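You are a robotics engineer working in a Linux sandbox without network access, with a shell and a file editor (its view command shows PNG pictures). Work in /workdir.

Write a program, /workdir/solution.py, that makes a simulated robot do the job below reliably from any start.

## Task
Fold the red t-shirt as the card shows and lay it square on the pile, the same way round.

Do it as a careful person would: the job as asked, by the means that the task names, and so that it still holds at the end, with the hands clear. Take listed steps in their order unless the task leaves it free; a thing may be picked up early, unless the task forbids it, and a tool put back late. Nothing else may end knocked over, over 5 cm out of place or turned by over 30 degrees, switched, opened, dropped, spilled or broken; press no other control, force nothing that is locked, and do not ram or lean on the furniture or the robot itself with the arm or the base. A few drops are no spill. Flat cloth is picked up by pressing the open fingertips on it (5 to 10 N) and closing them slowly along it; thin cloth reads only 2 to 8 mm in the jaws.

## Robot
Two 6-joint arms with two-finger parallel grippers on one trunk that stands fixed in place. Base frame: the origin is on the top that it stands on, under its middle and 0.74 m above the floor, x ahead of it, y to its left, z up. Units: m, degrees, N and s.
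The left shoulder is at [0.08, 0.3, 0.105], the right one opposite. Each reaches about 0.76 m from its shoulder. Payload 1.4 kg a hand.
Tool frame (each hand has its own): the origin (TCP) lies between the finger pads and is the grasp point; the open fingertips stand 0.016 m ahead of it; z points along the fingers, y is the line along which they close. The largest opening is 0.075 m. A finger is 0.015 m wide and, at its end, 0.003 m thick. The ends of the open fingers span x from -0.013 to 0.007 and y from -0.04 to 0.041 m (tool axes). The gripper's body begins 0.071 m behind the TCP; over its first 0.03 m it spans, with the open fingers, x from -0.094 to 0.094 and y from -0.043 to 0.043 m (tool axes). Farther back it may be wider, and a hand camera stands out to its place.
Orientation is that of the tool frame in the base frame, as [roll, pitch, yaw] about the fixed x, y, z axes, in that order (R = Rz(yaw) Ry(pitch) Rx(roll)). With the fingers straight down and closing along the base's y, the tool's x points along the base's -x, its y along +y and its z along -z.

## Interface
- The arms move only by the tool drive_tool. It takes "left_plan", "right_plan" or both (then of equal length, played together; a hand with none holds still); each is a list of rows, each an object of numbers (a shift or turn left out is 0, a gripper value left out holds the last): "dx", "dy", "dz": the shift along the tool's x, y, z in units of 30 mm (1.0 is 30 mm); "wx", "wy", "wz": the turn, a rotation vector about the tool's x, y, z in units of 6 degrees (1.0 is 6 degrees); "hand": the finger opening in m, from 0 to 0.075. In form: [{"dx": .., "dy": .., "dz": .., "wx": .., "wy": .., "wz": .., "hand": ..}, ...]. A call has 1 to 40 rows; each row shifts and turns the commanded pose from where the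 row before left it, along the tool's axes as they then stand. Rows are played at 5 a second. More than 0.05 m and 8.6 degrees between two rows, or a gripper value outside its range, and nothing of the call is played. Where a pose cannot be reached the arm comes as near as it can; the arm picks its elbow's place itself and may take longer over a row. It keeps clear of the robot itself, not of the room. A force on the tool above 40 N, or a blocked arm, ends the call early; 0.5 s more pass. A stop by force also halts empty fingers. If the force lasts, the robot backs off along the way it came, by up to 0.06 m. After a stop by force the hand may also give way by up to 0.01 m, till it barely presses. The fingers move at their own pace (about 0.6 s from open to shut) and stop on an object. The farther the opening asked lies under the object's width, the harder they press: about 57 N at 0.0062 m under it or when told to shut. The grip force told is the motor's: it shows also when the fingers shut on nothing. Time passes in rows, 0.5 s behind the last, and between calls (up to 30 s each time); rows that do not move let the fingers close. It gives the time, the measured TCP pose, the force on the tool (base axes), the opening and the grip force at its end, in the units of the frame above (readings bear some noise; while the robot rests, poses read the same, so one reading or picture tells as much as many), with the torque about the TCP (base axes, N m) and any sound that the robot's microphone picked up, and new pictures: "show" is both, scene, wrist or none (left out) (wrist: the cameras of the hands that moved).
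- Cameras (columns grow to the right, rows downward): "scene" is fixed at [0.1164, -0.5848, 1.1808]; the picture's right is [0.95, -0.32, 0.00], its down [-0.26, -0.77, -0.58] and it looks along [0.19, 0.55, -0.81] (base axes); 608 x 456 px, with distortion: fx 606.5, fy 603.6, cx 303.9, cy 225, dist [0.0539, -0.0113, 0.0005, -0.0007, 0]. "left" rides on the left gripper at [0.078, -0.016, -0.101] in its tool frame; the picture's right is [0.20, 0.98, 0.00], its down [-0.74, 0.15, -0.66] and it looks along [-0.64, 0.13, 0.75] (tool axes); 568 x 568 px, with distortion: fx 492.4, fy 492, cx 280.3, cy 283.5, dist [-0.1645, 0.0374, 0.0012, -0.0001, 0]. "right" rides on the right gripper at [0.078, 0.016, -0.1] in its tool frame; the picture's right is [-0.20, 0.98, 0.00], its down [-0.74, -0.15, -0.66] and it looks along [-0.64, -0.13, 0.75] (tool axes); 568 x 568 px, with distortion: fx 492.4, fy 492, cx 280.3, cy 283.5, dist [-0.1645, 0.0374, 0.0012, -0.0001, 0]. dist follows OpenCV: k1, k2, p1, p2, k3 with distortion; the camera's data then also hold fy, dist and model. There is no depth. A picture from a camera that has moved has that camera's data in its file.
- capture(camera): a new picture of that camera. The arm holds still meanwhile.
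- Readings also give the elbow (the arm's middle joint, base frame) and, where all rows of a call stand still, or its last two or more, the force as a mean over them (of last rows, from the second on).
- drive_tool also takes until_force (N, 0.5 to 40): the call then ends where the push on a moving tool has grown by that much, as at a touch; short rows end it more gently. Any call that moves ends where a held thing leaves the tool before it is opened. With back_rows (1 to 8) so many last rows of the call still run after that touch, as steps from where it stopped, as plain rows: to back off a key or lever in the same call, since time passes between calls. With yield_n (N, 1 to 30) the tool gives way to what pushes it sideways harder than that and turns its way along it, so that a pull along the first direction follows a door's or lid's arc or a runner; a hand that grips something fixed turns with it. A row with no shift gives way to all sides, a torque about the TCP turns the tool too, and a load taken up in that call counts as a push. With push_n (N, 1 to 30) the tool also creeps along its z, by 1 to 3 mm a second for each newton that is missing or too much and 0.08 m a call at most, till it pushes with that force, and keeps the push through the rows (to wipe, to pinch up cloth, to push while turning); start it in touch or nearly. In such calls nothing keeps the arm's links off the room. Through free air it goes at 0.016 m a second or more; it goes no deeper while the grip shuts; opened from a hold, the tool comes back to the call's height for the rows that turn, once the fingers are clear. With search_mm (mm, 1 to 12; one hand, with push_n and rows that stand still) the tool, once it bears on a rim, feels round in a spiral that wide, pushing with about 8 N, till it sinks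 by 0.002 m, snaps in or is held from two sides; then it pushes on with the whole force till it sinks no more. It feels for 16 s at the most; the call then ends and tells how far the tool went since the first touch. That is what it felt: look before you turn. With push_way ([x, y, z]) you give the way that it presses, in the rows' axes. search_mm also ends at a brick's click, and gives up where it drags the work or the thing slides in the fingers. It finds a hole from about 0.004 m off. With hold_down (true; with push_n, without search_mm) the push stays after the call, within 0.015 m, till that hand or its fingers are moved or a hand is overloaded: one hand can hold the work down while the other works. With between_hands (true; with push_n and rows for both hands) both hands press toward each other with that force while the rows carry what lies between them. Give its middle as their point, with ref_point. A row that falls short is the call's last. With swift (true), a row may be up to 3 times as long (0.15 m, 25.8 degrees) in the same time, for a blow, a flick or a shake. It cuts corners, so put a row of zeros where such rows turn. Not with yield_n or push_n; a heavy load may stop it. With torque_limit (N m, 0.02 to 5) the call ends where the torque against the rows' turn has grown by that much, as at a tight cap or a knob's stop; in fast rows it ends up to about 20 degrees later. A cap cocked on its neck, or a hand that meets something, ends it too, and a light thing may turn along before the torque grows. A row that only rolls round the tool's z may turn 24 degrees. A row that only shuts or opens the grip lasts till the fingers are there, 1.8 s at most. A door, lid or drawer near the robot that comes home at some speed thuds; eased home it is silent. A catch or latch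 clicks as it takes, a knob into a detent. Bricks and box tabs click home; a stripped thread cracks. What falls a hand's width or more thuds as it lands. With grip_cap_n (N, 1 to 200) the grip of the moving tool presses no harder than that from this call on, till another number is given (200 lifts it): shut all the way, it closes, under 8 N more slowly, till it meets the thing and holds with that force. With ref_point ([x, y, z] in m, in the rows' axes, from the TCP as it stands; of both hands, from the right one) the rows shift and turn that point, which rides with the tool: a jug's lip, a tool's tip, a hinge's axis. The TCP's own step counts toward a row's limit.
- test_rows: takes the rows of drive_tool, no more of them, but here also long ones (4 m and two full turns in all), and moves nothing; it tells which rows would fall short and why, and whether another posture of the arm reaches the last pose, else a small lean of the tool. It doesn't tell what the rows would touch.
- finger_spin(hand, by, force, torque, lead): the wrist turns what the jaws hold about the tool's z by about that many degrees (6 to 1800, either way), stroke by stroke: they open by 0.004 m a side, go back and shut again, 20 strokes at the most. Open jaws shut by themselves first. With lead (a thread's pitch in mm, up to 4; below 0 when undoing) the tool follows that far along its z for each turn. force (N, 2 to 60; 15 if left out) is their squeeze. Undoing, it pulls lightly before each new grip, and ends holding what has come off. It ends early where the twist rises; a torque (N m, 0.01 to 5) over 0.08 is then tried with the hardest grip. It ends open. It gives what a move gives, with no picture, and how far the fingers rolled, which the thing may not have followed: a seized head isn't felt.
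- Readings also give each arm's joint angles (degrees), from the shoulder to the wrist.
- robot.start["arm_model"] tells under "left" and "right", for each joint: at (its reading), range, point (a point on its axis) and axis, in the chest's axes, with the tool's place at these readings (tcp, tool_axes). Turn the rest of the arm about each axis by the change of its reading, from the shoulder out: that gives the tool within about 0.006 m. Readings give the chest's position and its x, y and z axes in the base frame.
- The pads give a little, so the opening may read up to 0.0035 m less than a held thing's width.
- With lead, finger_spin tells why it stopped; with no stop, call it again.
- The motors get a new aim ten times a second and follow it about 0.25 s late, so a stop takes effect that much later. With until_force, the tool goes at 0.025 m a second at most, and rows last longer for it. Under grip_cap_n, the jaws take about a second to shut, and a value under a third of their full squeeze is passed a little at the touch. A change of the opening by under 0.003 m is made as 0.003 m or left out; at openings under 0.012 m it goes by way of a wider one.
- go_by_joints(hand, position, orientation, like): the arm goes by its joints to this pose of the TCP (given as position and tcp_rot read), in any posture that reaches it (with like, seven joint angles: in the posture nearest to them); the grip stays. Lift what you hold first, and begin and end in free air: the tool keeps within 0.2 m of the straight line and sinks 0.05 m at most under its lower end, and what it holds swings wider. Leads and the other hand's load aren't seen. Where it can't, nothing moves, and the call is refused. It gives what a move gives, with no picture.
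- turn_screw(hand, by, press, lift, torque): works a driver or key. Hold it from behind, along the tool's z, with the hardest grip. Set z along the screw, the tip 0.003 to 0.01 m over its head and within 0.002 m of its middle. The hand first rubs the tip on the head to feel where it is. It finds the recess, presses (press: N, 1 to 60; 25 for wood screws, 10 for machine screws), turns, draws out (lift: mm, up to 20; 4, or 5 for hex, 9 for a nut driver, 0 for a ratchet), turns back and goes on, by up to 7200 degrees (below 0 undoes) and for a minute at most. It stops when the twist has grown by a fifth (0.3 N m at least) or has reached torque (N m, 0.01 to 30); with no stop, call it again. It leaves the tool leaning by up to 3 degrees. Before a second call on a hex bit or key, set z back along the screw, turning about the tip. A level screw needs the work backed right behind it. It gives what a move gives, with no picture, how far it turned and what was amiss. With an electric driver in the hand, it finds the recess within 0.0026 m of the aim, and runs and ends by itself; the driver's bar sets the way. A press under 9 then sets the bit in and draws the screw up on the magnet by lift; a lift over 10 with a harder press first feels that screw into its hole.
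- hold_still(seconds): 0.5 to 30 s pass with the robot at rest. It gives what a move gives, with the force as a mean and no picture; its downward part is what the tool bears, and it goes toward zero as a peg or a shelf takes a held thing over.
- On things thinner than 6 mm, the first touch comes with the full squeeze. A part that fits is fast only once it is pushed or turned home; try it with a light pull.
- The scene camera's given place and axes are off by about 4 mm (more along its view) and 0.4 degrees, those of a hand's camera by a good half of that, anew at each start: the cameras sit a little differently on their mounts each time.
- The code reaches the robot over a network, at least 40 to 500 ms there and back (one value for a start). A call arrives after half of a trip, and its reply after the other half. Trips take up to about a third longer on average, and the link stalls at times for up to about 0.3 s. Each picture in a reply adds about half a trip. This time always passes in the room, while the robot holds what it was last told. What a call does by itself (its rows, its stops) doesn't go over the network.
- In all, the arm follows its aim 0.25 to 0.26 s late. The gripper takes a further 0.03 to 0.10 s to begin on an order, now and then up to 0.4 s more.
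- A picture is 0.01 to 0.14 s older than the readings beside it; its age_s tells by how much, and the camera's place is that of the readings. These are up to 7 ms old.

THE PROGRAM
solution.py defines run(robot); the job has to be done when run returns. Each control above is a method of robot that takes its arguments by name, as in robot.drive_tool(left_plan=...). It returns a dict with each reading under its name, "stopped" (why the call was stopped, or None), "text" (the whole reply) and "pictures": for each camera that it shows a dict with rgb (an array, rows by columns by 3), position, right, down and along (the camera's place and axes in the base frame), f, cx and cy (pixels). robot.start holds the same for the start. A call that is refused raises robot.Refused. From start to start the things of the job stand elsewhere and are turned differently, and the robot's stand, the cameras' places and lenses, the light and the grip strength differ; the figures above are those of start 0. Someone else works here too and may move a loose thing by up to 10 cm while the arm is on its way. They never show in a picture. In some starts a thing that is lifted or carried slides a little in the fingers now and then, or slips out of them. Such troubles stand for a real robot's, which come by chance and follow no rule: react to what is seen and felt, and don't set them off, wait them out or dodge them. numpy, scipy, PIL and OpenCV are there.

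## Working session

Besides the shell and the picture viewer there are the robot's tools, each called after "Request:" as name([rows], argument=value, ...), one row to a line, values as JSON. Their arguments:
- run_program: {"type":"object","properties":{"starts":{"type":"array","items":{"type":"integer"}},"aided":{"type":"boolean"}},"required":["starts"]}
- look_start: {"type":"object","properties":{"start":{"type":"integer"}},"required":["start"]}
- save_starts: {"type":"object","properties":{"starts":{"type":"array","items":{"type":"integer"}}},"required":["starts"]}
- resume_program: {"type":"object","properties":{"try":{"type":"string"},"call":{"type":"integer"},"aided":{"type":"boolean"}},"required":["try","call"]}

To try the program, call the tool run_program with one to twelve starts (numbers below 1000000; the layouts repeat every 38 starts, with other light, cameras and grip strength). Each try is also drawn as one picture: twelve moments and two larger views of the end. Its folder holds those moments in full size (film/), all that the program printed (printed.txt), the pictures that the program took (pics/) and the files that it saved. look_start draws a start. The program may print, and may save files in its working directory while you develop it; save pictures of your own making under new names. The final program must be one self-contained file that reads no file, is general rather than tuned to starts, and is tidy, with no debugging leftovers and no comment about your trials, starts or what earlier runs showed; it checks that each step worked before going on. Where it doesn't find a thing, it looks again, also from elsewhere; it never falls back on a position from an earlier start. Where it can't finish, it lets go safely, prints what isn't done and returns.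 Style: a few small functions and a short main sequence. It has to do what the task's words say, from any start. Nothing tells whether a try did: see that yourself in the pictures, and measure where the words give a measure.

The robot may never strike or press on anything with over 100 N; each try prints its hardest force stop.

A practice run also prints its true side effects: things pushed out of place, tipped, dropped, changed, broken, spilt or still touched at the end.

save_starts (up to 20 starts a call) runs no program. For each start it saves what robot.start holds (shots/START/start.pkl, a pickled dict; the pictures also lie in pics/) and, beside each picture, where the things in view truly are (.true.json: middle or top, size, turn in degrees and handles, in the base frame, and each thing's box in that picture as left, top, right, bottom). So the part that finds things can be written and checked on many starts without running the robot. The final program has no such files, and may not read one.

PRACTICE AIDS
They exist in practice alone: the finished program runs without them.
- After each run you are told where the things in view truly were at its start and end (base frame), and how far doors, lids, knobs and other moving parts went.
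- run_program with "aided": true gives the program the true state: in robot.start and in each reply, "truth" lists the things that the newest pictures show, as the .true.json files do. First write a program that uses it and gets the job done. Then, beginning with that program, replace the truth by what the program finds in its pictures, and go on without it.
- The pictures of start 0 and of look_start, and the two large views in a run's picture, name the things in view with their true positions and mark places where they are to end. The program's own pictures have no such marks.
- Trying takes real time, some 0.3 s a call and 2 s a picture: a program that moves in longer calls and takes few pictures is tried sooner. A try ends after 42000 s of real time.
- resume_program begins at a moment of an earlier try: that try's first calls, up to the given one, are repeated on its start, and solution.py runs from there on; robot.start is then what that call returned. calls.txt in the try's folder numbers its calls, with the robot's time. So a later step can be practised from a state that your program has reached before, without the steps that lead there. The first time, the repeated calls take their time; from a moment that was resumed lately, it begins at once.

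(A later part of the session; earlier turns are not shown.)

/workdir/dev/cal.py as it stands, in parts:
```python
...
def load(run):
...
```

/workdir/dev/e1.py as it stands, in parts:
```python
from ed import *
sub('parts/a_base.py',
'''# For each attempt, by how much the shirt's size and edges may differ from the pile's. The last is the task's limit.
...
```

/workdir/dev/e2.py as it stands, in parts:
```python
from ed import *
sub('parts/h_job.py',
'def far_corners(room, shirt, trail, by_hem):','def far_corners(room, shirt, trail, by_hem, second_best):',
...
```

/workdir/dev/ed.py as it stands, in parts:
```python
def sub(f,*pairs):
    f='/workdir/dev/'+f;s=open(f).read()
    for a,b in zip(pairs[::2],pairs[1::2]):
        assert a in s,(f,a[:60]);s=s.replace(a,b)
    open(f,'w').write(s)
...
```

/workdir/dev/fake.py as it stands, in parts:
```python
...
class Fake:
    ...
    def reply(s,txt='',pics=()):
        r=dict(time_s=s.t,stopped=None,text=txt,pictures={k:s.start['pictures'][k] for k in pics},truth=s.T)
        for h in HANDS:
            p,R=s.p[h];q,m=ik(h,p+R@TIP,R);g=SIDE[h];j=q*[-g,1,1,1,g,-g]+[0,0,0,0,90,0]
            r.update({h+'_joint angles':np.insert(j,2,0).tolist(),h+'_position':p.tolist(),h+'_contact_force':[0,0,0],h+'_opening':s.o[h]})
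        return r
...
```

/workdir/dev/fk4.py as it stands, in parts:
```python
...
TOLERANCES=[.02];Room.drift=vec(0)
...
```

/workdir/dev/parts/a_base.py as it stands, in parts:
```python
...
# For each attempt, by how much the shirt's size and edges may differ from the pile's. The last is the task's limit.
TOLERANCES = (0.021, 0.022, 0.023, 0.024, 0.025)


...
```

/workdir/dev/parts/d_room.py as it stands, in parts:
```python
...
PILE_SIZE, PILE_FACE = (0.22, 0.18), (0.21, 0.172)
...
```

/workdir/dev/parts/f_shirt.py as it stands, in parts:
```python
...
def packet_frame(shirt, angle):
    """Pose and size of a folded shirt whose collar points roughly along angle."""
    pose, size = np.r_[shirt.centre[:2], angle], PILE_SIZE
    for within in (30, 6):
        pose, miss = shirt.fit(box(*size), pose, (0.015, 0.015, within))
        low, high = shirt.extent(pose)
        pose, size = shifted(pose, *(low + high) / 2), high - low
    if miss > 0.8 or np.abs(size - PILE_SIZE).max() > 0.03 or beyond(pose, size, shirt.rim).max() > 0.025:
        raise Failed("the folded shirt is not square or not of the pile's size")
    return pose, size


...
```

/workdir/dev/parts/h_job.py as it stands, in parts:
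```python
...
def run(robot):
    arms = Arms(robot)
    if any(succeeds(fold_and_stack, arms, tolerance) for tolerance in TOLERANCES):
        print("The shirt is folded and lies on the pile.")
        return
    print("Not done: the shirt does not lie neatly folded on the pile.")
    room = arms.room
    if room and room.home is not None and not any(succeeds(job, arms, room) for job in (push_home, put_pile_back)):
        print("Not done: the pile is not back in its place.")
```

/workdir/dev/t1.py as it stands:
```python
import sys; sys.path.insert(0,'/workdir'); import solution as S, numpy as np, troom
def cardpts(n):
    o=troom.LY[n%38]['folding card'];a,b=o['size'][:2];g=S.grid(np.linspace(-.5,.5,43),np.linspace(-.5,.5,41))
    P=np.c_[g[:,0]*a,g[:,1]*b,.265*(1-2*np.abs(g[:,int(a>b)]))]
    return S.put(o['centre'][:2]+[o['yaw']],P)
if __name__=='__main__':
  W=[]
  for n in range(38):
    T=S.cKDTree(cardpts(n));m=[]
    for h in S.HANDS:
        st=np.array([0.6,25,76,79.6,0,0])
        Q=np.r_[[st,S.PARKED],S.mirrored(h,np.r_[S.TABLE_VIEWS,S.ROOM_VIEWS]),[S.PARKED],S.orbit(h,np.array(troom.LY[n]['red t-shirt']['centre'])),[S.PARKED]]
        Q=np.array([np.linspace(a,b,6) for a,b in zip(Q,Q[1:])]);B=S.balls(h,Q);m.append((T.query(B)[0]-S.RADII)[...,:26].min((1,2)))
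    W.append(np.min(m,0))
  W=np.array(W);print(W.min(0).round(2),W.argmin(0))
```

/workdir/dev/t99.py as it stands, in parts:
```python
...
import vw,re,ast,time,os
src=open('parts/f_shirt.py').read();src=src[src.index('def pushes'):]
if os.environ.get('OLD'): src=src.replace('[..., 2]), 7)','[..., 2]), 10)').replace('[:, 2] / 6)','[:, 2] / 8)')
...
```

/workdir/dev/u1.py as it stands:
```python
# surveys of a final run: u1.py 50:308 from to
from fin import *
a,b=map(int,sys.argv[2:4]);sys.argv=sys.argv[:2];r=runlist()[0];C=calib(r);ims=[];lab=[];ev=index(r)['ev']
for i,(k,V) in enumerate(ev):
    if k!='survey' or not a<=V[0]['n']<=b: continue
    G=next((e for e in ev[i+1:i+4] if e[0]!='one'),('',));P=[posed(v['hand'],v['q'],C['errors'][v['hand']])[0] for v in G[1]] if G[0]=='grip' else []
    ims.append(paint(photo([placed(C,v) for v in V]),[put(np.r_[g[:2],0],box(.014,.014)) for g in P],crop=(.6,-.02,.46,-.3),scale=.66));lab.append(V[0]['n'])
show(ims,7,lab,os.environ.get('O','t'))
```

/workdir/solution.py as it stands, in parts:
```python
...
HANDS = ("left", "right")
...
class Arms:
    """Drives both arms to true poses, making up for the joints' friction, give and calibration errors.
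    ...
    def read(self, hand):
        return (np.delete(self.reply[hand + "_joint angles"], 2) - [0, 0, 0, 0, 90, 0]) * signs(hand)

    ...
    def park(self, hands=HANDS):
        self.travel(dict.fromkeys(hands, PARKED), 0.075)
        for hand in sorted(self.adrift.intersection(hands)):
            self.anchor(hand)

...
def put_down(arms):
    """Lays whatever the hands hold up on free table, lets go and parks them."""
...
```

```bash
cd /workdir/runs; for s in 302 310 311 306 312 305 308; do d=050_start$s; echo $s $(tail -1 $d/calls.txt | cut -c1-60) $(stat -c %y $d/calls.txt | cut -c1-16); done; ls -l --time-style=full-iso 050_start305/pics | awk '{print $7,$9}' | grep json | sort | awk 'NR%160==1' | cut -c1-8,19-40 | tr '\n' ' '; awk 'NR%400==0' 050_start305/calls.txt | cut -c1-60
```

```text
302 376 818.5 s drive_tool 1970-01-01 00:00
310 425 898.3 s drive_tool 1970-01-01 00:00
311 768 1785.3 s drive_tool 1970-01-01 00:00
306 779 1807.6 s drive_tool 1970-01-01 00:00
312 1170 2862.8 s drive_tool 1970-01-01 00:00
305 2578 6584.0 s drive_tool 1970-01-01 00:00
308 2533 5902.9 s drive_tool 1970-01-01 00:00
00:00:00 000_left.json 00:00:00 122_left.json 00:00:00 153_right.json 00:00:00 1850_left.json 00:00:00 2168_right.json 00:00:00 2497_left.json 00:00:00 390_right.json 00:00:00 727_left.json 400 1033.7 s drive_tool
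800 2044.0 s drive_tool
1200 3099.9 s drive_tool
1600 4116.0 s drive_tool
2000 5145.2 s drive_tool
2400 6166.6 s drive_tool
```

```bash
cd /workdir/dev; cat > e3.py <<'EOF'
from ed import *
sub('parts/a_base.py',
'''TOLERANCES = (0.021, 0.022, 0.023, 0.024, 0.025)
''','''TOLERANCES = np.minimum(0.021 + 0.001 * np.arange(8), 0.025)
# After so many seconds no further attempt is begun.
PATIENCE = 3600
''')
sub('parts/h_job.py',
'for tolerance in TOLERANCES):','for tolerance in TOLERANCES if arms.reply["time_s"] < PATIENCE):')
sub('parts/f_shirt.py','np.abs(size - PILE_SIZE).max() > 0.03 or','np.abs(size - PILE_SIZE).max() > 0.035 or')
EOF
PYTHONPATH=. python3 e3.py; grep -n "time_s" fk*.py harness.py x_log.py | cut -c1-200 | head -5; python3 -c "
import pickle;s=pickle.load(open('/workdir/shots/302/start.pkl','rb'));print(repr(s['time_s']))"; grep -c go_by_joints /workdir/runs/050_start*/calls.txt | tr '\n' ' '; cat parts/*.py | awk 'length>120' | wc -l; diff <(cat old1/parts_050/*.py) <(cat parts/*.py) | grep '^>' ; cat fk4.py | sed -n 25,60p | cut -c1-260
```

```text
fk2.py:7:    F=Fake(n);F.start={**F.start,**e[1],'pictures':F.start['pictures']};F.t=e[1]['time_s'];F.T=e[1].get('truth') or F.T
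harness.py:5:_KNOWN = {h + '_' + k for h in HANDS for k in ('position', 'tcp_rot', 'contact_force', 'mean force', 'ft_torque', 'opening', 'grasp_force', 'joint angles', 'elbow')} | {'time_s', 'chest p
harness.py:22:        note('#%d' % s.n, '<'.join(names[:3]), 't=%.0f real=%.0f rows=%d%s' % (r['time_s'], _time.time() - t, len(k[hands[0] + '_plan']), 'S' * k['swift']),
harness.py:25:        _LOG.append(dict(n=s.n, names=names, time=r['time_s'], truth=r.get('truth'), pics={c: _pack(A.view(c) if c in HANDS else p) for c, p in r['pictures'].items()},
harness.py:39:    e = min(D['log'], key=lambda l: abs(l['time'] - robot.start['time_s'])); print('resumed at', e['n'], e['names'], e['time'], robot.start['time_s'])
0.0
/workdir/runs/050_start302/calls.txt:0 /workdir/runs/050_start303/calls.txt:0 /workdir/runs/050_start304/calls.txt:0 /workdir/runs/050_start305/calls.txt:1 /workdir/runs/050_start306/calls.txt:0 /workdir/runs/050_start307/calls.txt:0 /workdir/runs/050_start308/calls.txt:9 /workdir/runs/050_start309/calls.txt:0 /workdir/runs/050_start310/calls.txt:0 /workdir/runs/050_start311/calls.txt:0 /workdir/runs/050_start312/calls.txt:3 /workdir/runs/050_start313/calls.txt:0 0
> TOLERANCES = np.minimum(0.021 + 0.001 * np.arange(8), 0.025)
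> # After so many seconds no further attempt is begun.
> PATIENCE = 3600
>     def __init__(self, views, pairs):
>         covered = np.maximum(shirt.depth, blue.depth) > -0.03
>         self.pile, self.home, self.doubted, self.drift = np.r_[blue.centre[:2], 0], None, vec(0), vec(0)
>     if miss > 0.8 or np.abs(size - PILE_SIZE).max() > 0.035 or beyond(pose, size, shirt.rim).max() > 0.025:
>     arms.adrift.update(HANDS)
> def far_corners(room, shirt, trail, by_hem, second_best):
>     out sideways. After any other lay, one is the corner that trailed and the other lies farthest from it, or, with
>     second_best, next farthest.
>     worth += apart - doubt - doubt[:, None]
>     if second_best:
>         worth -= apart[worth.max(0).argmax()] < 0.08
>     both = list(np.unravel_index(worth.argmax(), worth.shape))
> def lay_by_corners(arms, room, shirt, corners, outward):
>     """Hangs the shirt from far corners until its hem shows, and lays it flat by the hem.
> 
>     Now and then another corner is taken, lest the same lays come round again.
>     """
>     for count in range(14):
>                 lay_by_corners(arms, room, shirt, *far_corners(room, shirt, arms.trail, hem_lays, count in (5, 8, 11)))
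>     crease = top - PILE_SIZE[0] - 0.01
>     arms.park()
>     else:
>         arms.room = Room(*calibrate(arms))
>     room = arms.room
>     if any(succeeds(fold_and_stack, arms, tolerance) for tolerance in TOLERANCES if arms.reply["time_s"] < PATIENCE):
def frame_of(r): r=S['path'].tips[-3];return np.r_[r.mean(0)[:2],bearing(r[0]-r[1])-90]
def s1(r,a): S['poly']=put(frame_of(r),[(.28,.155),(.1,.155),(0,.22),(0,-.22),(.1,-.155),(.28,-.155)])
def s2(r,a): T=TEE.copy();T[T[:,0]<-.4,0]=-S['L'];S['poly']=put(shifted(frame_of(r),S['L']-BITE),T);S['up']=S['flip'];S['txt']+=' L%.2f'%S['L']
_fl=flat_lay
def flat_lay(*a): l=_fl(*a);S['L']=norm(level(l[0]-l[-1]))[0]+BITE;return l
def s3(r,a): S['poly']=put(a[1].strips[a[-1]][1],sided(HALF_FOLDED,a[-1]));S['up']=not S['up']
def s4(r,a): S['poly']=put(shifted(r,-.22),box(.44,.19))
def s5(r,a): S['late']=1;S['poly']=put(r,box(.22,.18))
def s6(r,a):
    e=S['end']
    if S['what']=='slide': S['poly']=put(e,box(.22,.18))
    else:
        S['pile']=e
        if S['what']=='push': S['poly']=put(e,box(.22,.18))
        else: S['txt']+='T%.2f,%d'%(norm((e-S['room'].home)[:2]),wrap(e-S['room'].home)[2])
def s7(r,a): S['poly']=put(S['pile'],box(.22,.18));S['up']=True;S['txt']+='F'
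for k,f in zip('lay_by_corners lay_by_hem lay_over fold_second_side fold_hem slide turn_over'.split(),(s1,s2,s3,s4,s5,s6,s7)): hook(k,f)
def _pl(name):
    g=G['plan_'+name]
    def w(*a): r=g(*a);S['end']=r and r.end;S['what']=name;S['txt']+=' p'*bool(r and not r.force);return r
    G['plan_'+name]=w;return w
[_pl(k) for k in ('slide','tow','push')]
def pat_smooth(*a): return False
def collar_offset(*a): return 0
_so=spread_out
def spread_out(*a): S['what']='';return _so(*a)
TOLERANCES=[.02];Room.drift=vec(0)
def tighten(arms,path,k,lag): w=norm(path.tips[4,0]-path.tips[4,1])+.016;arms.go(path.step(k,width=w));return w
_press=press_on
def press_on(arms,shirt,path,*a): S['path']=path;S['txt']+=' %d'%path.cost.sum();os.environ.get('V') and path.cost.sum()>30 and print(path.hands,path.cost.round(),path.tips[[1,-3]].round(2).tolist(),[(joints_for(h,path.tips[1,i],path.axes[1,i])[0].round(),own_
Arms.holds=lambda s,h:s.reply[h+'_opening']<.001
class Fake(F0.Fake):
    def drive_tool(s,left_plan=None,right_plan=None,swift=False,show='none'):
        P={h+'_plan':p for h,p in zip(HANDS,(left_plan,right_plan)) if p};f=sys._getframe(3);f=f.f_back if f.f_code.co_name=='travel' else f;tag=f.f_code.co_name+'<'+f.f_back.f_code.co_name
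        for i in range(len(list(P.values())[0])):
            r=F0.Fake.drive_tool(s,**{k:p[i:i+1] for k,p in P.items()},swift=swift,show=show);s.t-=.7
```

```bash
cd /workdir/dev; grep -n "go_by_joints" f*.py | cut -c1-160; sed 's/^TOLERANCES=\[.02\].*/TOLERANCES=[.02,.021];_sc=smooth_and_check\ndef smooth_and_check(arms,room,pose,tol):\n    if tol<.0205: S["poly"]=put(vec(.3,-.12),box(.16,.15));S["up"]=False;S["late"]=0;raise Failed("forced")\n    return _sc(arms,room,pose,tol)/' fk4.py > fk5.py; OMP_NUM_THREADS=1 timeout 200 python3 fk5.py 31 2>&1 | tail -8 | cut -c1-250
cat parts/*.py > ../solution.py; cat >> ../solution.py <<'EOF'


def run(robot):
    arms = Arms(robot)
    put_down(arms)
    print(arms.adrift, arms.reply["time_s"], [arms.read(h).round(1) for h in HANDS], arms.reply["stopped"])
    arms.park()
    print(arms.adrift, arms.reply["time_s"], [arms.read(h).round(1) for h in HANDS])
EOF
```

```text
fake.py:19:    def go_by_joints(s,**k): raise Refused("x")
== 31 Letting go: forced
The shirt is folded and lies on the pile.
   t 882 calls 460 cpu 64 |  3T0.15,0 23 11 L0.41 9 8 1 14 0 0T0.14,20 140F 2T0.15,0 28 11 L0.41 9 8 1 14 0 0T0.14,20 140F p 0 p 0 end 15 4
```

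Request:
resume_program(try="050_start302", call=1)

```text
start 302: the program ran to its end; ended at 7 s after 5 calls; force stops 0; side effects: none; picture: runs/052_start302/film.png
truly, at the start (base frame, m): red t-shirt middle [0.306, 0.067, 0.028], its own corners (two of the hem, then the upper outer ends) [[0.335, 0.008, 0.002], [0.38, 0.088, 0.002], [0.379, 0.129, 0.001], [0.275, -0.021, 0.001]], the middle of its top edge [0.253, 0.155, 0.002], 20% lying open; folded blue t-shirt middle [0.508, 0.351, 0.031], turned 54.0 degrees; folded yellow t-shirt middle [0.499, 0.36, 0.01], turned 51.0 degrees; folding card middle [0.339, 0.639, 0.133], turned 54.0 degrees
truly, at the end (base frame, m): red t-shirt middle [0.306, 0.067, 0.028], its own corners (two of the hem, then the upper outer ends) [[0.335, 0.008, 0.002], [0.38, 0.088, 0.002], [0.379, 0.129, 0.001], [0.275, -0.021, 0.001]], the middle of its top edge [0.253, 0.155, 0.002], 20% lying open; folded blue t-shirt middle [0.508, 0.351, 0.031], turned 54.0 degrees; folded yellow t-shirt middle [0.499, 0.36, 0.01], turned 51.0 degrees; folding card middle [0.339, 0.639, 0.133], turned 54.0 degrees
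set() 6.2 [array([  0.3, -34.5, 110.2,  74.9,   0. ,   0.5]), array([-1.000e-01, -3.450e+01,  1.105e+02,  7.490e+01, -0.000e+00,
        0.000e+00])] None
set() 7.0 [array([  0.3, -34.5, 110.2,  74.9,   0. ,   0.5]), array([-1.000e-01, -3.450e+01,  1.105e+02,  7.490e+01, -0.000e+00,
        0.000e+00])]
```

```bash
cd /workdir/dev; cat parts/*.py > ../solution.py; cp -r parts old1/parts_053; cd ..; python3 -m py_compile solution.py && python3 -m pyflakes solution.py 2>&1 | head -3; grep -c "^def run" solution.py; tail -12 solution.py; md5sum solution.py; df -h /workdir | tail -1
```

```text
python3.13: No module named pyflakes
1
        return False


def run(robot):
    arms = Arms(robot)
    if any(succeeds(fold_and_stack, arms, tolerance) for tolerance in TOLERANCES if arms.reply["time_s"] < PATIENCE):
        print("The shirt is folded and lies on the pile.")
        return
    print("Not done: the shirt does not lie neatly folded on the pile.")
    room = arms.room
    if room and room.home is not None and not any(succeeds(job, arms, room) for job in (push_home, put_pile_back)):
        print("Not done: the pile is not back in its place.")
ff60d0d7a5d9f38dacde0c93e626e76e  solution.py
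/dev/vda        252G   17G   65G  20% /
```

Request:
run_program(starts=[314,315,316,317,318,319,320,321,322,323], aided=false)

```text
start 314: the program ran to its end; ended at 743 s after 359 calls; force stops 0; side effects: none; picture: runs/053_start314/film.png
truly, at the start (base frame, m): red t-shirt middle [0.264, 0.09, 0.028], its own corners (two of the hem, then the upper outer ends) [[0.312, 0.046, 0.002], [0.325, 0.137, 0.002], [0.31, 0.175, 0.001], [0.267, -0.003, 0.001]], the middle of its top edge [0.183, 0.153, 0.002], 20% lying open; folded blue t-shirt middle [0.469, 0.252, 0.031], turned 51.0 degrees; folded yellow t-shirt middle [0.462, 0.265, 0.01], turned 48.0 degrees; folding card middle [0.348, 0.63, 0.133], turned 39.0 degrees
truly, at the end (base frame, m): red t-shirt middle [0.479, 0.235, 0.057], its own corners (two of the hem, then the upper outer ends) [[0.395, 0.266, 0.047], [0.45, 0.324, 0.046], [0.409, 0.24, 0.064], [0.48, 0.252, 0.055]], the middle of its top edge [0.385, 0.314, 0.043], 25% lying open; folded blue t-shirt middle [0.468, 0.252, 0.031], turned 52.0 degrees; folded yellow t-shirt middle [0.451, 0.252, 0.01], turned 52.0 degrees; folding card middle [0.348, 0.63, 0.133], turned 39.0 degrees
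The shirt is folded and lies on the pile.

start 315: the program ran to its end; ended at 1197 s after 545 calls; force stops 0; side effects: none; picture: runs/053_start315/film.png
truly, at the start (base frame, m): red t-shirt middle [0.224, -0.164, 0.028], its own corners (two of the hem, then the upper outer ends) [[0.159, -0.154, 0.002], [0.198, -0.237, 0.002], [0.232, -0.26, 0.001], [0.17, -0.088, 0.001]], the middle of its top edge [0.325, -0.172, 0.002], 20% lying open; wash basket middle [0.545, 0.37, 0.043], turned -88.0 degrees; folding card middle [0.471, -0.475, 0.133], turned -93.0 degrees; folded blue t-shirt middle [0.189, -0.544, 0.031], turned -115.0 degrees; folded yellow t-shirt middle [0.193, -0.55, 0.01], turned -118.0 degrees
truly, at the end (base frame, m): red t-shirt middle [0.186, -0.548, 0.055], its own corners (two of the hem, then the upper outer ends) [[0.248, -0.496, 0.043], [0.241, -0.603, 0.051], [0.265, -0.524, 0.056], [0.21, -0.595, 0.057]], the middle of its top edge [0.312, -0.573, 0.043], 28% lying open; folded blue t-shirt middle [0.213, -0.557, 0.031], turned -112.0 degrees; folding card middle [0.472, -0.475, 0.133], turned -93.0 degrees; folded yellow t-shirt middle [0.22, -0.555, 0.01], turned -110.0 degrees; wash basket middle [0.545, 0.37, 0.043], turned -88.0 degrees
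Looking again: the shirt seems to have been moved
Looking again: the fingers shut on no cloth
The shirt is folded and lies on the pile.

start 316: the program ran to its end; ended at 1684 s after 809 calls; force stops 0; side effects: none; picture: runs/053_start316/film.png
truly, at the start (base frame, m): red t-shirt middle [0.183, 0.076, 0.028], its own corners (two of the hem, then the upper outer ends) [[0.213, 0.018, 0.002], [0.258, 0.098, 0.002], [0.257, 0.139, 0.001], [0.153, -0.012, 0.001]], the middle of its top edge [0.13, 0.163, 0.002], 20% lying open; folded blue t-shirt middle [0.501, 0.257, 0.031], turned 67.0 degrees; folded yellow t-shirt middle [0.494, 0.268, 0.01], turned 65.0 degrees; folding card middle [0.271, 0.511, 0.133], turned 36.0 degrees
truly, at the end (base frame, m): red t-shirt middle [0.502, 0.249, 0.057], its own corners (two of the hem, then the upper outer ends) [[0.428, 0.217, 0.043], [0.5, 0.337, 0.048], [0.422, 0.25, 0.056], [0.475, 0.28, 0.043]], the middle of its top edge [0.391, 0.311, 0.043], 29% lying open; folding card middle [0.271, 0.511, 0.133], turned 36.0 degrees; folded blue t-shirt middle [0.49, 0.263, 0.031], turned 61.0 degrees; folded yellow t-shirt middle [0.478, 0.268, 0.01], turned 60.0 degrees
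Looking again: the fingers shut on no cloth
Letting go: the shirt on the pile is not neat
Letting go: the first side is not folded in straight
The shirt is folded and lies on the pile.

start 317: the program ran to its end; ended at 951 s after 457 calls; force stops 0; side effects: none; picture: runs/053_start317/film.png
truly, at the start (base frame, m): red t-shirt middle [0.286, 0.159, 0.028], its own corners (two of the hem, then the upper outer ends) [[0.294, 0.094, 0.002], [0.363, 0.155, 0.002], [0.376, 0.193, 0.001], [0.228, 0.086, 0.001]], the middle of its top edge [0.265, 0.259, 0.002], 20% lying open; folded blue t-shirt middle [0.585, 0.397, 0.031], turned 29.0 degrees; folded yellow t-shirt middle [0.588, 0.409, 0.01], turned 26.0 degrees; folding card middle [0.42, 0.69, 0.133], turned 41.0 degrees
truly, at the end (base frame, m): red t-shirt middle [0.6, 0.377, 0.056], its own corners (two of the hem, then the upper outer ends) [[0.527, 0.418, 0.043], [0.605, 0.456, 0.045], [0.524, 0.395, 0.058], [0.608, 0.383, 0.055]], the middle of its top edge [0.528, 0.477, 0.043], 26% lying open; folded yellow t-shirt middle [0.588, 0.403, 0.01], turned 34.0 degrees; folded blue t-shirt middle [0.596, 0.393, 0.031], turned 35.0 degrees
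The shirt is folded and lies on the pile.

start 318: the program ran to its end; ended at 1534 s after 638 calls; force stops 0; side effects: none; picture: runs/053_start318/film.png
truly, at the start (base frame, m): red t-shirt middle [0.273, 0.052, 0.028], its own corners (two of the hem, then the upper outer ends) [[0.28, -0.013, 0.002], [0.351, 0.045, 0.002], [0.365, 0.084, 0.001], [0.213, -0.019, 0.001]], the middle of its top edge [0.256, 0.153, 0.002], 21% lying open; folded blue t-shirt middle [0.502, 0.303, 0.031], turned 53.0 degrees; folded yellow t-shirt middle [0.493, 0.314, 0.01], turned 51.0 degrees; folding card middle [0.352, 0.616, 0.133], turned 56.0 degrees
truly, at the end (base frame, m): red t-shirt middle [0.257, 0.102, 0.009], its own corners (two of the hem, then the upper outer ends) [[0.16, -0.088, 0.03], [0.135, -0.061, 0.008], [0.386, 0.167, 0.005], [0.263, 0.196, 0.027]], the middle of its top edge [0.388, 0.252, 0.003], 46% lying open
Letting go: the shirt does not lie square on the pile
Looking again: the hands cannot make the next move
Looking again: the hands cannot make the next move
Looking again: the fingers shut on no cloth
Looking again: the fingers shut on no cloth
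Looking again: the fingers shut on no cloth
Letting go: the fingers got no hold of the shirt
Letting go: row 1 steps farther than a row can; nothing moved
Letting go: row 1 steps farther than a row can; nothing moved
Letting go: row 1 steps farther than a row can; nothing moved
Letting go: row 1 steps farther than a row can; nothing moved
Letting go: row 1 steps farther than a row can; nothing moved
Letting go: row 1 steps farther than a row can; nothing moved
Not done: the shirt does not lie neatly folded on the pile.
Letting go: row 1 steps farther than a row can; nothing moved
Letting go: row 1 steps farther than a row can; nothing moved
Not done: the pile is not back in its place.

start 319: the program ran to its end; ended at 868 s after 372 calls; force stops 0; side effects: none; picture: runs/053_start319/film.png
truly, at the start (base frame, m): red t-shirt middle [0.173, 0.049, 0.028], its own corners (two of the hem, then the upper outer ends) [[0.179, -0.016, 0.002], [0.25, 0.042, 0.002], [0.264, 0.081, 0.001], [0.112, -0.021, 0.001]], the middle of its top edge [0.156, 0.15, 0.002], 20% lying open; folded blue t-shirt middle [0.575, 0.286, 0.031], turned 51.0 degrees; folded yellow t-shirt middle [0.568, 0.297, 0.01], turned 49.0 degrees; folding card middle [0.412, 0.601, 0.133], turned 50.0 degrees
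truly, at the end (base frame, m): red t-shirt middle [0.588, 0.28, 0.056], its own corners (two of the hem, then the upper outer ends) [[0.511, 0.305, 0.043], [0.581, 0.35, 0.048], [0.515, 0.285, 0.063], [0.603, 0.31, 0.061]], the middle of its top edge [0.5, 0.382, 0.039], 27% lying open; folding card middle [0.412, 0.601, 0.133], turned 50.0 degrees; folded yellow t-shirt middle [0.563, 0.289, 0.01], turned 45.0 degrees; folded blue t-shirt middle [0.578, 0.285, 0.031], turned 44.0 degrees
The shirt is folded and lies on the pile.

start 320: the program ran to its end; ended at 792 s after 370 calls; force stops 0; side effects: none; picture: runs/053_start320/film.png
truly, at the start (base frame, m): red t-shirt middle [0.309, 0.195, 0.028], its own corners (two of the hem, then the upper outer ends) [[0.361, 0.155, 0.002], [0.366, 0.247, 0.002], [0.347, 0.284, 0.001], [0.321, 0.102, 0.001]], the middle of its top edge [0.223, 0.25, 0.002], 21% lying open; folded blue t-shirt middle [0.448, 0.417, 0.031], turned 45.0 degrees; folded yellow t-shirt middle [0.446, 0.431, 0.01], turned 42.0 degrees; folding card middle [0.297, 0.652, 0.133], turned 40.0 degrees
truly, at the end (base frame, m): red t-shirt middle [0.49, 0.397, 0.056], its own corners (two of the hem, then the upper outer ends) [[0.405, 0.4, 0.043], [0.463, 0.468, 0.057], [0.406, 0.384, 0.058], [0.512, 0.426, 0.063]], the middle of its top edge [0.386, 0.472, 0.037], 27% lying open; folded blue t-shirt middle [0.488, 0.403, 0.031], turned 57.0 degrees; folded yellow t-shirt middle [0.467, 0.404, 0.01], turned 57.0 degrees; folding card middle [0.297, 0.652, 0.133], turned 40.0 degrees
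The shirt is folded and lies on the pile.

start 321: the program ran to its end; ended at 880 s after 422 calls; force stops 0; side effects: none; picture: runs/053_start321/film.png
truly, at the start (base frame, m): red t-shirt middle [0.327, 0.137, 0.028], its own corners (two of the hem, then the upper outer ends) [[0.36, 0.08, 0.002], [0.4, 0.163, 0.002], [0.397, 0.203, 0.001], [0.302, 0.047, 0.001]], the middle of its top edge [0.27, 0.221, 0.002], 20% lying open; folded blue t-shirt middle [0.625, 0.391, 0.031], turned 21.0 degrees; folded yellow t-shirt middle [0.626, 0.398, 0.01], turned 18.0 degrees; folding card middle [0.459, 0.681, 0.133], turned 34.0 degrees
truly, at the end (base frame, m): red t-shirt middle [0.641, 0.369, 0.056], its own corners (two of the hem, then the upper outer ends) [[0.549, 0.417, 0.047], [0.634, 0.453, 0.043], [0.553, 0.372, 0.054], [0.64, 0.407, 0.051]], the middle of its top edge [0.576, 0.471, 0.043], 26% lying open
The shirt is folded and lies on the pile.

start 322: the program ran to its end; ended at 901 s after 440 calls; force stops 0; side effects: none; picture: runs/053_start322/film.png
truly, at the start (base frame, m): red t-shirt middle [0.259, 0.064, 0.028], its own corners (two of the hem, then the upper outer ends) [[0.298, 0.012, 0.002], [0.328, 0.099, 0.002], [0.319, 0.139, 0.001], [0.245, -0.028, 0.001]], the middle of its top edge [0.191, 0.141, 0.002], 20% lying open; folded blue t-shirt middle [0.54, 0.375, 0.031], turned 49.0 degrees; folded yellow t-shirt middle [0.534, 0.389, 0.01], turned 46.0 degrees; folding card middle [0.31, 0.651, 0.133], turned 46.0 degrees
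truly, at the end (base frame, m): red t-shirt middle [0.539, 0.368, 0.055], its own corners (two of the hem, then the upper outer ends) [[0.437, 0.378, 0.043], [0.507, 0.442, 0.043], [0.452, 0.37, 0.06], [0.551, 0.36, 0.047]], the middle of its top edge [0.437, 0.438, 0.043], 27% lying open; folded blue t-shirt middle [0.528, 0.392, 0.031], turned 46.0 degrees; folded yellow t-shirt middle [0.513, 0.395, 0.01], turned 46.0 degrees; folding card middle [0.31, 0.651, 0.133], turned 46.0 degrees
The shirt is folded and lies on the pile.

start 323: the program ran to its end; ended at 787 s after 380 calls; force stops 0; side effects: none; picture: runs/053_start323/film.png
truly, at the start (base frame, m): red t-shirt middle [0.218, 0.129, 0.028], its own corners (two of the hem, then the upper outer ends) [[0.239, 0.067, 0.002], [0.295, 0.139, 0.002], [0.3, 0.18, 0.001], [0.175, 0.046, 0.001]], the middle of its top edge [0.179, 0.223, 0.002], 20% lying open; folded blue t-shirt middle [0.499, 0.333, 0.031], turned 68.0 degrees; folded yellow t-shirt middle [0.493, 0.344, 0.01], turned 65.0 degrees; folding card middle [0.292, 0.575, 0.133], turned 55.0 degrees
truly, at the end (base frame, m): red t-shirt middle [0.537, 0.332, 0.053], its own corners (two of the hem, then the upper outer ends) [[0.432, 0.316, 0.045], [0.497, 0.406, 0.043], [0.465, 0.302, 0.06], [0.558, 0.38, 0.051]], the middle of its top edge [0.428, 0.382, 0.043], 27% lying open; folding card middle [0.292, 0.575, 0.133], turned 55.0 degrees; folded blue t-shirt middle [0.518, 0.339, 0.031], turned 68.0 degrees; folded yellow t-shirt middle [0.506, 0.341, 0.01], turned 67.0 degrees
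The shirt is folded and lies on the pile.
```

Request:
save_starts(starts=[314,315,316,317,318,319,320,321,322,323])

```text
shots/314: start.pkl, pics/000_scene.true.json, pics/000_right.true.json, pics/000_left.true.json
shots/315: start.pkl, pics/000_scene.true.json, pics/000_right.true.json, pics/000_left.true.json
shots/316: start.pkl, pics/000_scene.true.json, pics/000_right.true.json, pics/000_left.true.json
shots/317: start.pkl, pics/000_scene.true.json, pics/000_right.true.json, pics/000_left.true.json
shots/318: start.pkl, pics/000_scene.true.json, pics/000_right.true.json, pics/000_left.true.json
shots/319: start.pkl, pics/000_scene.true.json, pics/000_right.true.json, pics/000_left.true.json
shots/320: start.pkl, pics/000_scene.true.json, pics/000_right.true.json, pics/000_left.true.json
shots/321: start.pkl, pics/000_scene.true.json, pics/000_right.true.json, pics/000_left.true.json
shots/322: start.pkl, pics/000_scene.true.json, pics/000_right.true.json, pics/000_left.true.json
shots/323: start.pkl, pics/000_scene.true.json, pics/000_right.true.json, pics/000_left.true.json
```

```bash
cd /workdir/runs/053_start318; ls; tail -32 calls.txt | tr '\n' ';'; ls pics | sort -n | tail -12 | tr '\n' ' '
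```

```text
calls.txt
film
film.png
pics
printed.txt
solution.py
589 1482.2 s drive_tool;590 1483.3 s drive_tool;591 1484.4 s drive_tool;592 1486.8 s drive_tool;593 1488.4 s drive_tool;594 1489.5 s drive_tool;595 1491.4 s drive_tool;596 1493.1 s drive_tool;597 1494.7 s drive_tool;598 1496.7 s drive_tool;599 1497.8 s drive_tool;600 1499.3 s drive_tool;601 1501.2 s drive_tool;602 1502.9 s drive_tool;603 1504.4 s drive_tool;604 1506.3 s drive_tool;605 1508.0 s drive_tool;606 1509.6 s drive_tool;607 1511.5 s drive_tool;608 1513.2 s drive_tool;609 1514.8 s drive_tool;610 1516.7 s drive_tool;611 1517.8 s drive_tool;612 1519.4 s drive_tool;613 1521.3 s drive_tool;614 1522.9 s drive_tool;615 1524.6 s drive_tool;616 1527.1 s drive_tool;617 1528.7 s drive_tool;618 1530.3 s drive_tool;619 1532.6 s drive_tool;620 1533.8 s drive_tool;642_right.json 642_right.png 643_right.json 643_right.png 646_left.json 646_left.png 646_right.json 646_right.png 691_left.json 691_left.png 696_left.json 696_left.png 
```

View /workdir/runs/053_start318/film.png

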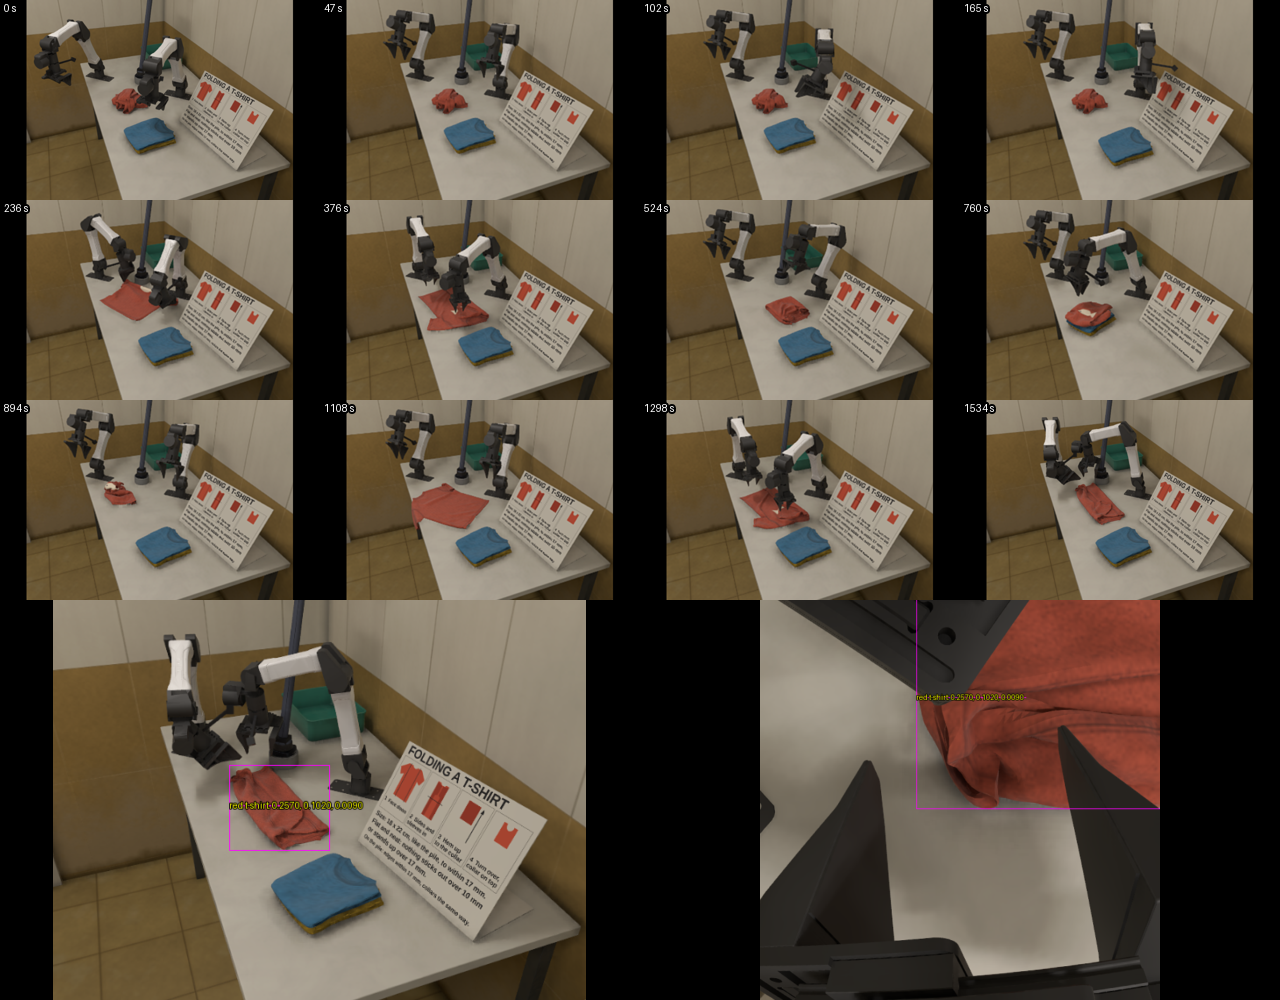

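```bash
cd /workdir/dev; export OMP_NUM_THREADS=1 OPENBLAS_NUM_THREADS=1; (O=ta timeout 280 python3 u7.py 53:314,315,316,317,318 > /tmp/a.txt 2>&1 & O=tb timeout 280 python3 u7.py 53:319,320,321,322,323 > /tmp/b.txt 2>&1; wait); cat /tmp/a.txt /tmp/b.txt | sed 's/after.*pile/pile/' | tr -s ' '; python3 -c "
import cv2,numpy as np
a,b=[cv2.imread('/workdir/tmp/t%s.png'%k) for k in 'ab'];cv2.imwrite('/workdir/tmp/t.png',np.vstack([a,b]))"; O=t2 python3 u1.py 53:318 0 700
```

```text
314 303 before [203. 177.] pile [ 39. 15. 152.] pk [23. -7. 10.] ov [-8. 6.] 2 size [218. 174.] out 6 collar 9 bound 9
315 361 before [219. 177.] pile [ 25. -12. 8.] pk [ 30. 12. -178.] ov [2. 4.] 3 size [234. 173.] out 5 collar 0 bound 19
316 322 before [210. 193.] pile [ 44. 16. 167.] pk [23. -4. -0.] ov [7. 8.] 13 size [238. 214.] out 11 collar 24 bound 40
316 751 before [209. 176.] pile [ 45. 16. 170.] pk [23. -4. 0.] ov [-1. 5.] 4 size [233. 185.] out 12 collar 20 bound 17
317 350 before [198. 178.] pile [ 40. 15. 164.] pk [26. -7. 4.] ov [-7. 1.] -2 size [217. 177.] out 5 collar 8 bound 7
318 307 before [206. 179.] pile [ 43. 16. 170.] pk [25. -6. -0.] ov [12. 5.] 7 size [232. 195.] out 8 collar 11 bound 22
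319 312 before [205. 181.] pile [ 43. 13. 158.] pk [ 25. -1. -29.] ov [ 4. -8.] -6 size [234. 174.] out 6 collar 5 bound 19
320 280 before [205. 178.] pile [ 38. 15. -179.] pk [25. -8. 8.] ov [12. 4.] -3 size [229. 174.] out 6 collar 0 bound 18
321 350 before [208. 186.] pile [ 42. 17. 162.] pk [ 26. -1. -18.] ov [-1. 16.] 9 size [220. 177.] out 7 collar 7 bound 19
322 350 before [200. 178.] pile [ 43. 17. 171.] pk [ 28. -3. -11.] ov [-8. 8.] 5 size [220. 181.] out 8 collar 3 bound 13
323 295 before [204. 177.] pile [ 44. 18. 169.] pk [ 27. -1. -14.] ov [-15. 3.] -4 size [222. 181.] out 6 collar 5 bound 10
```

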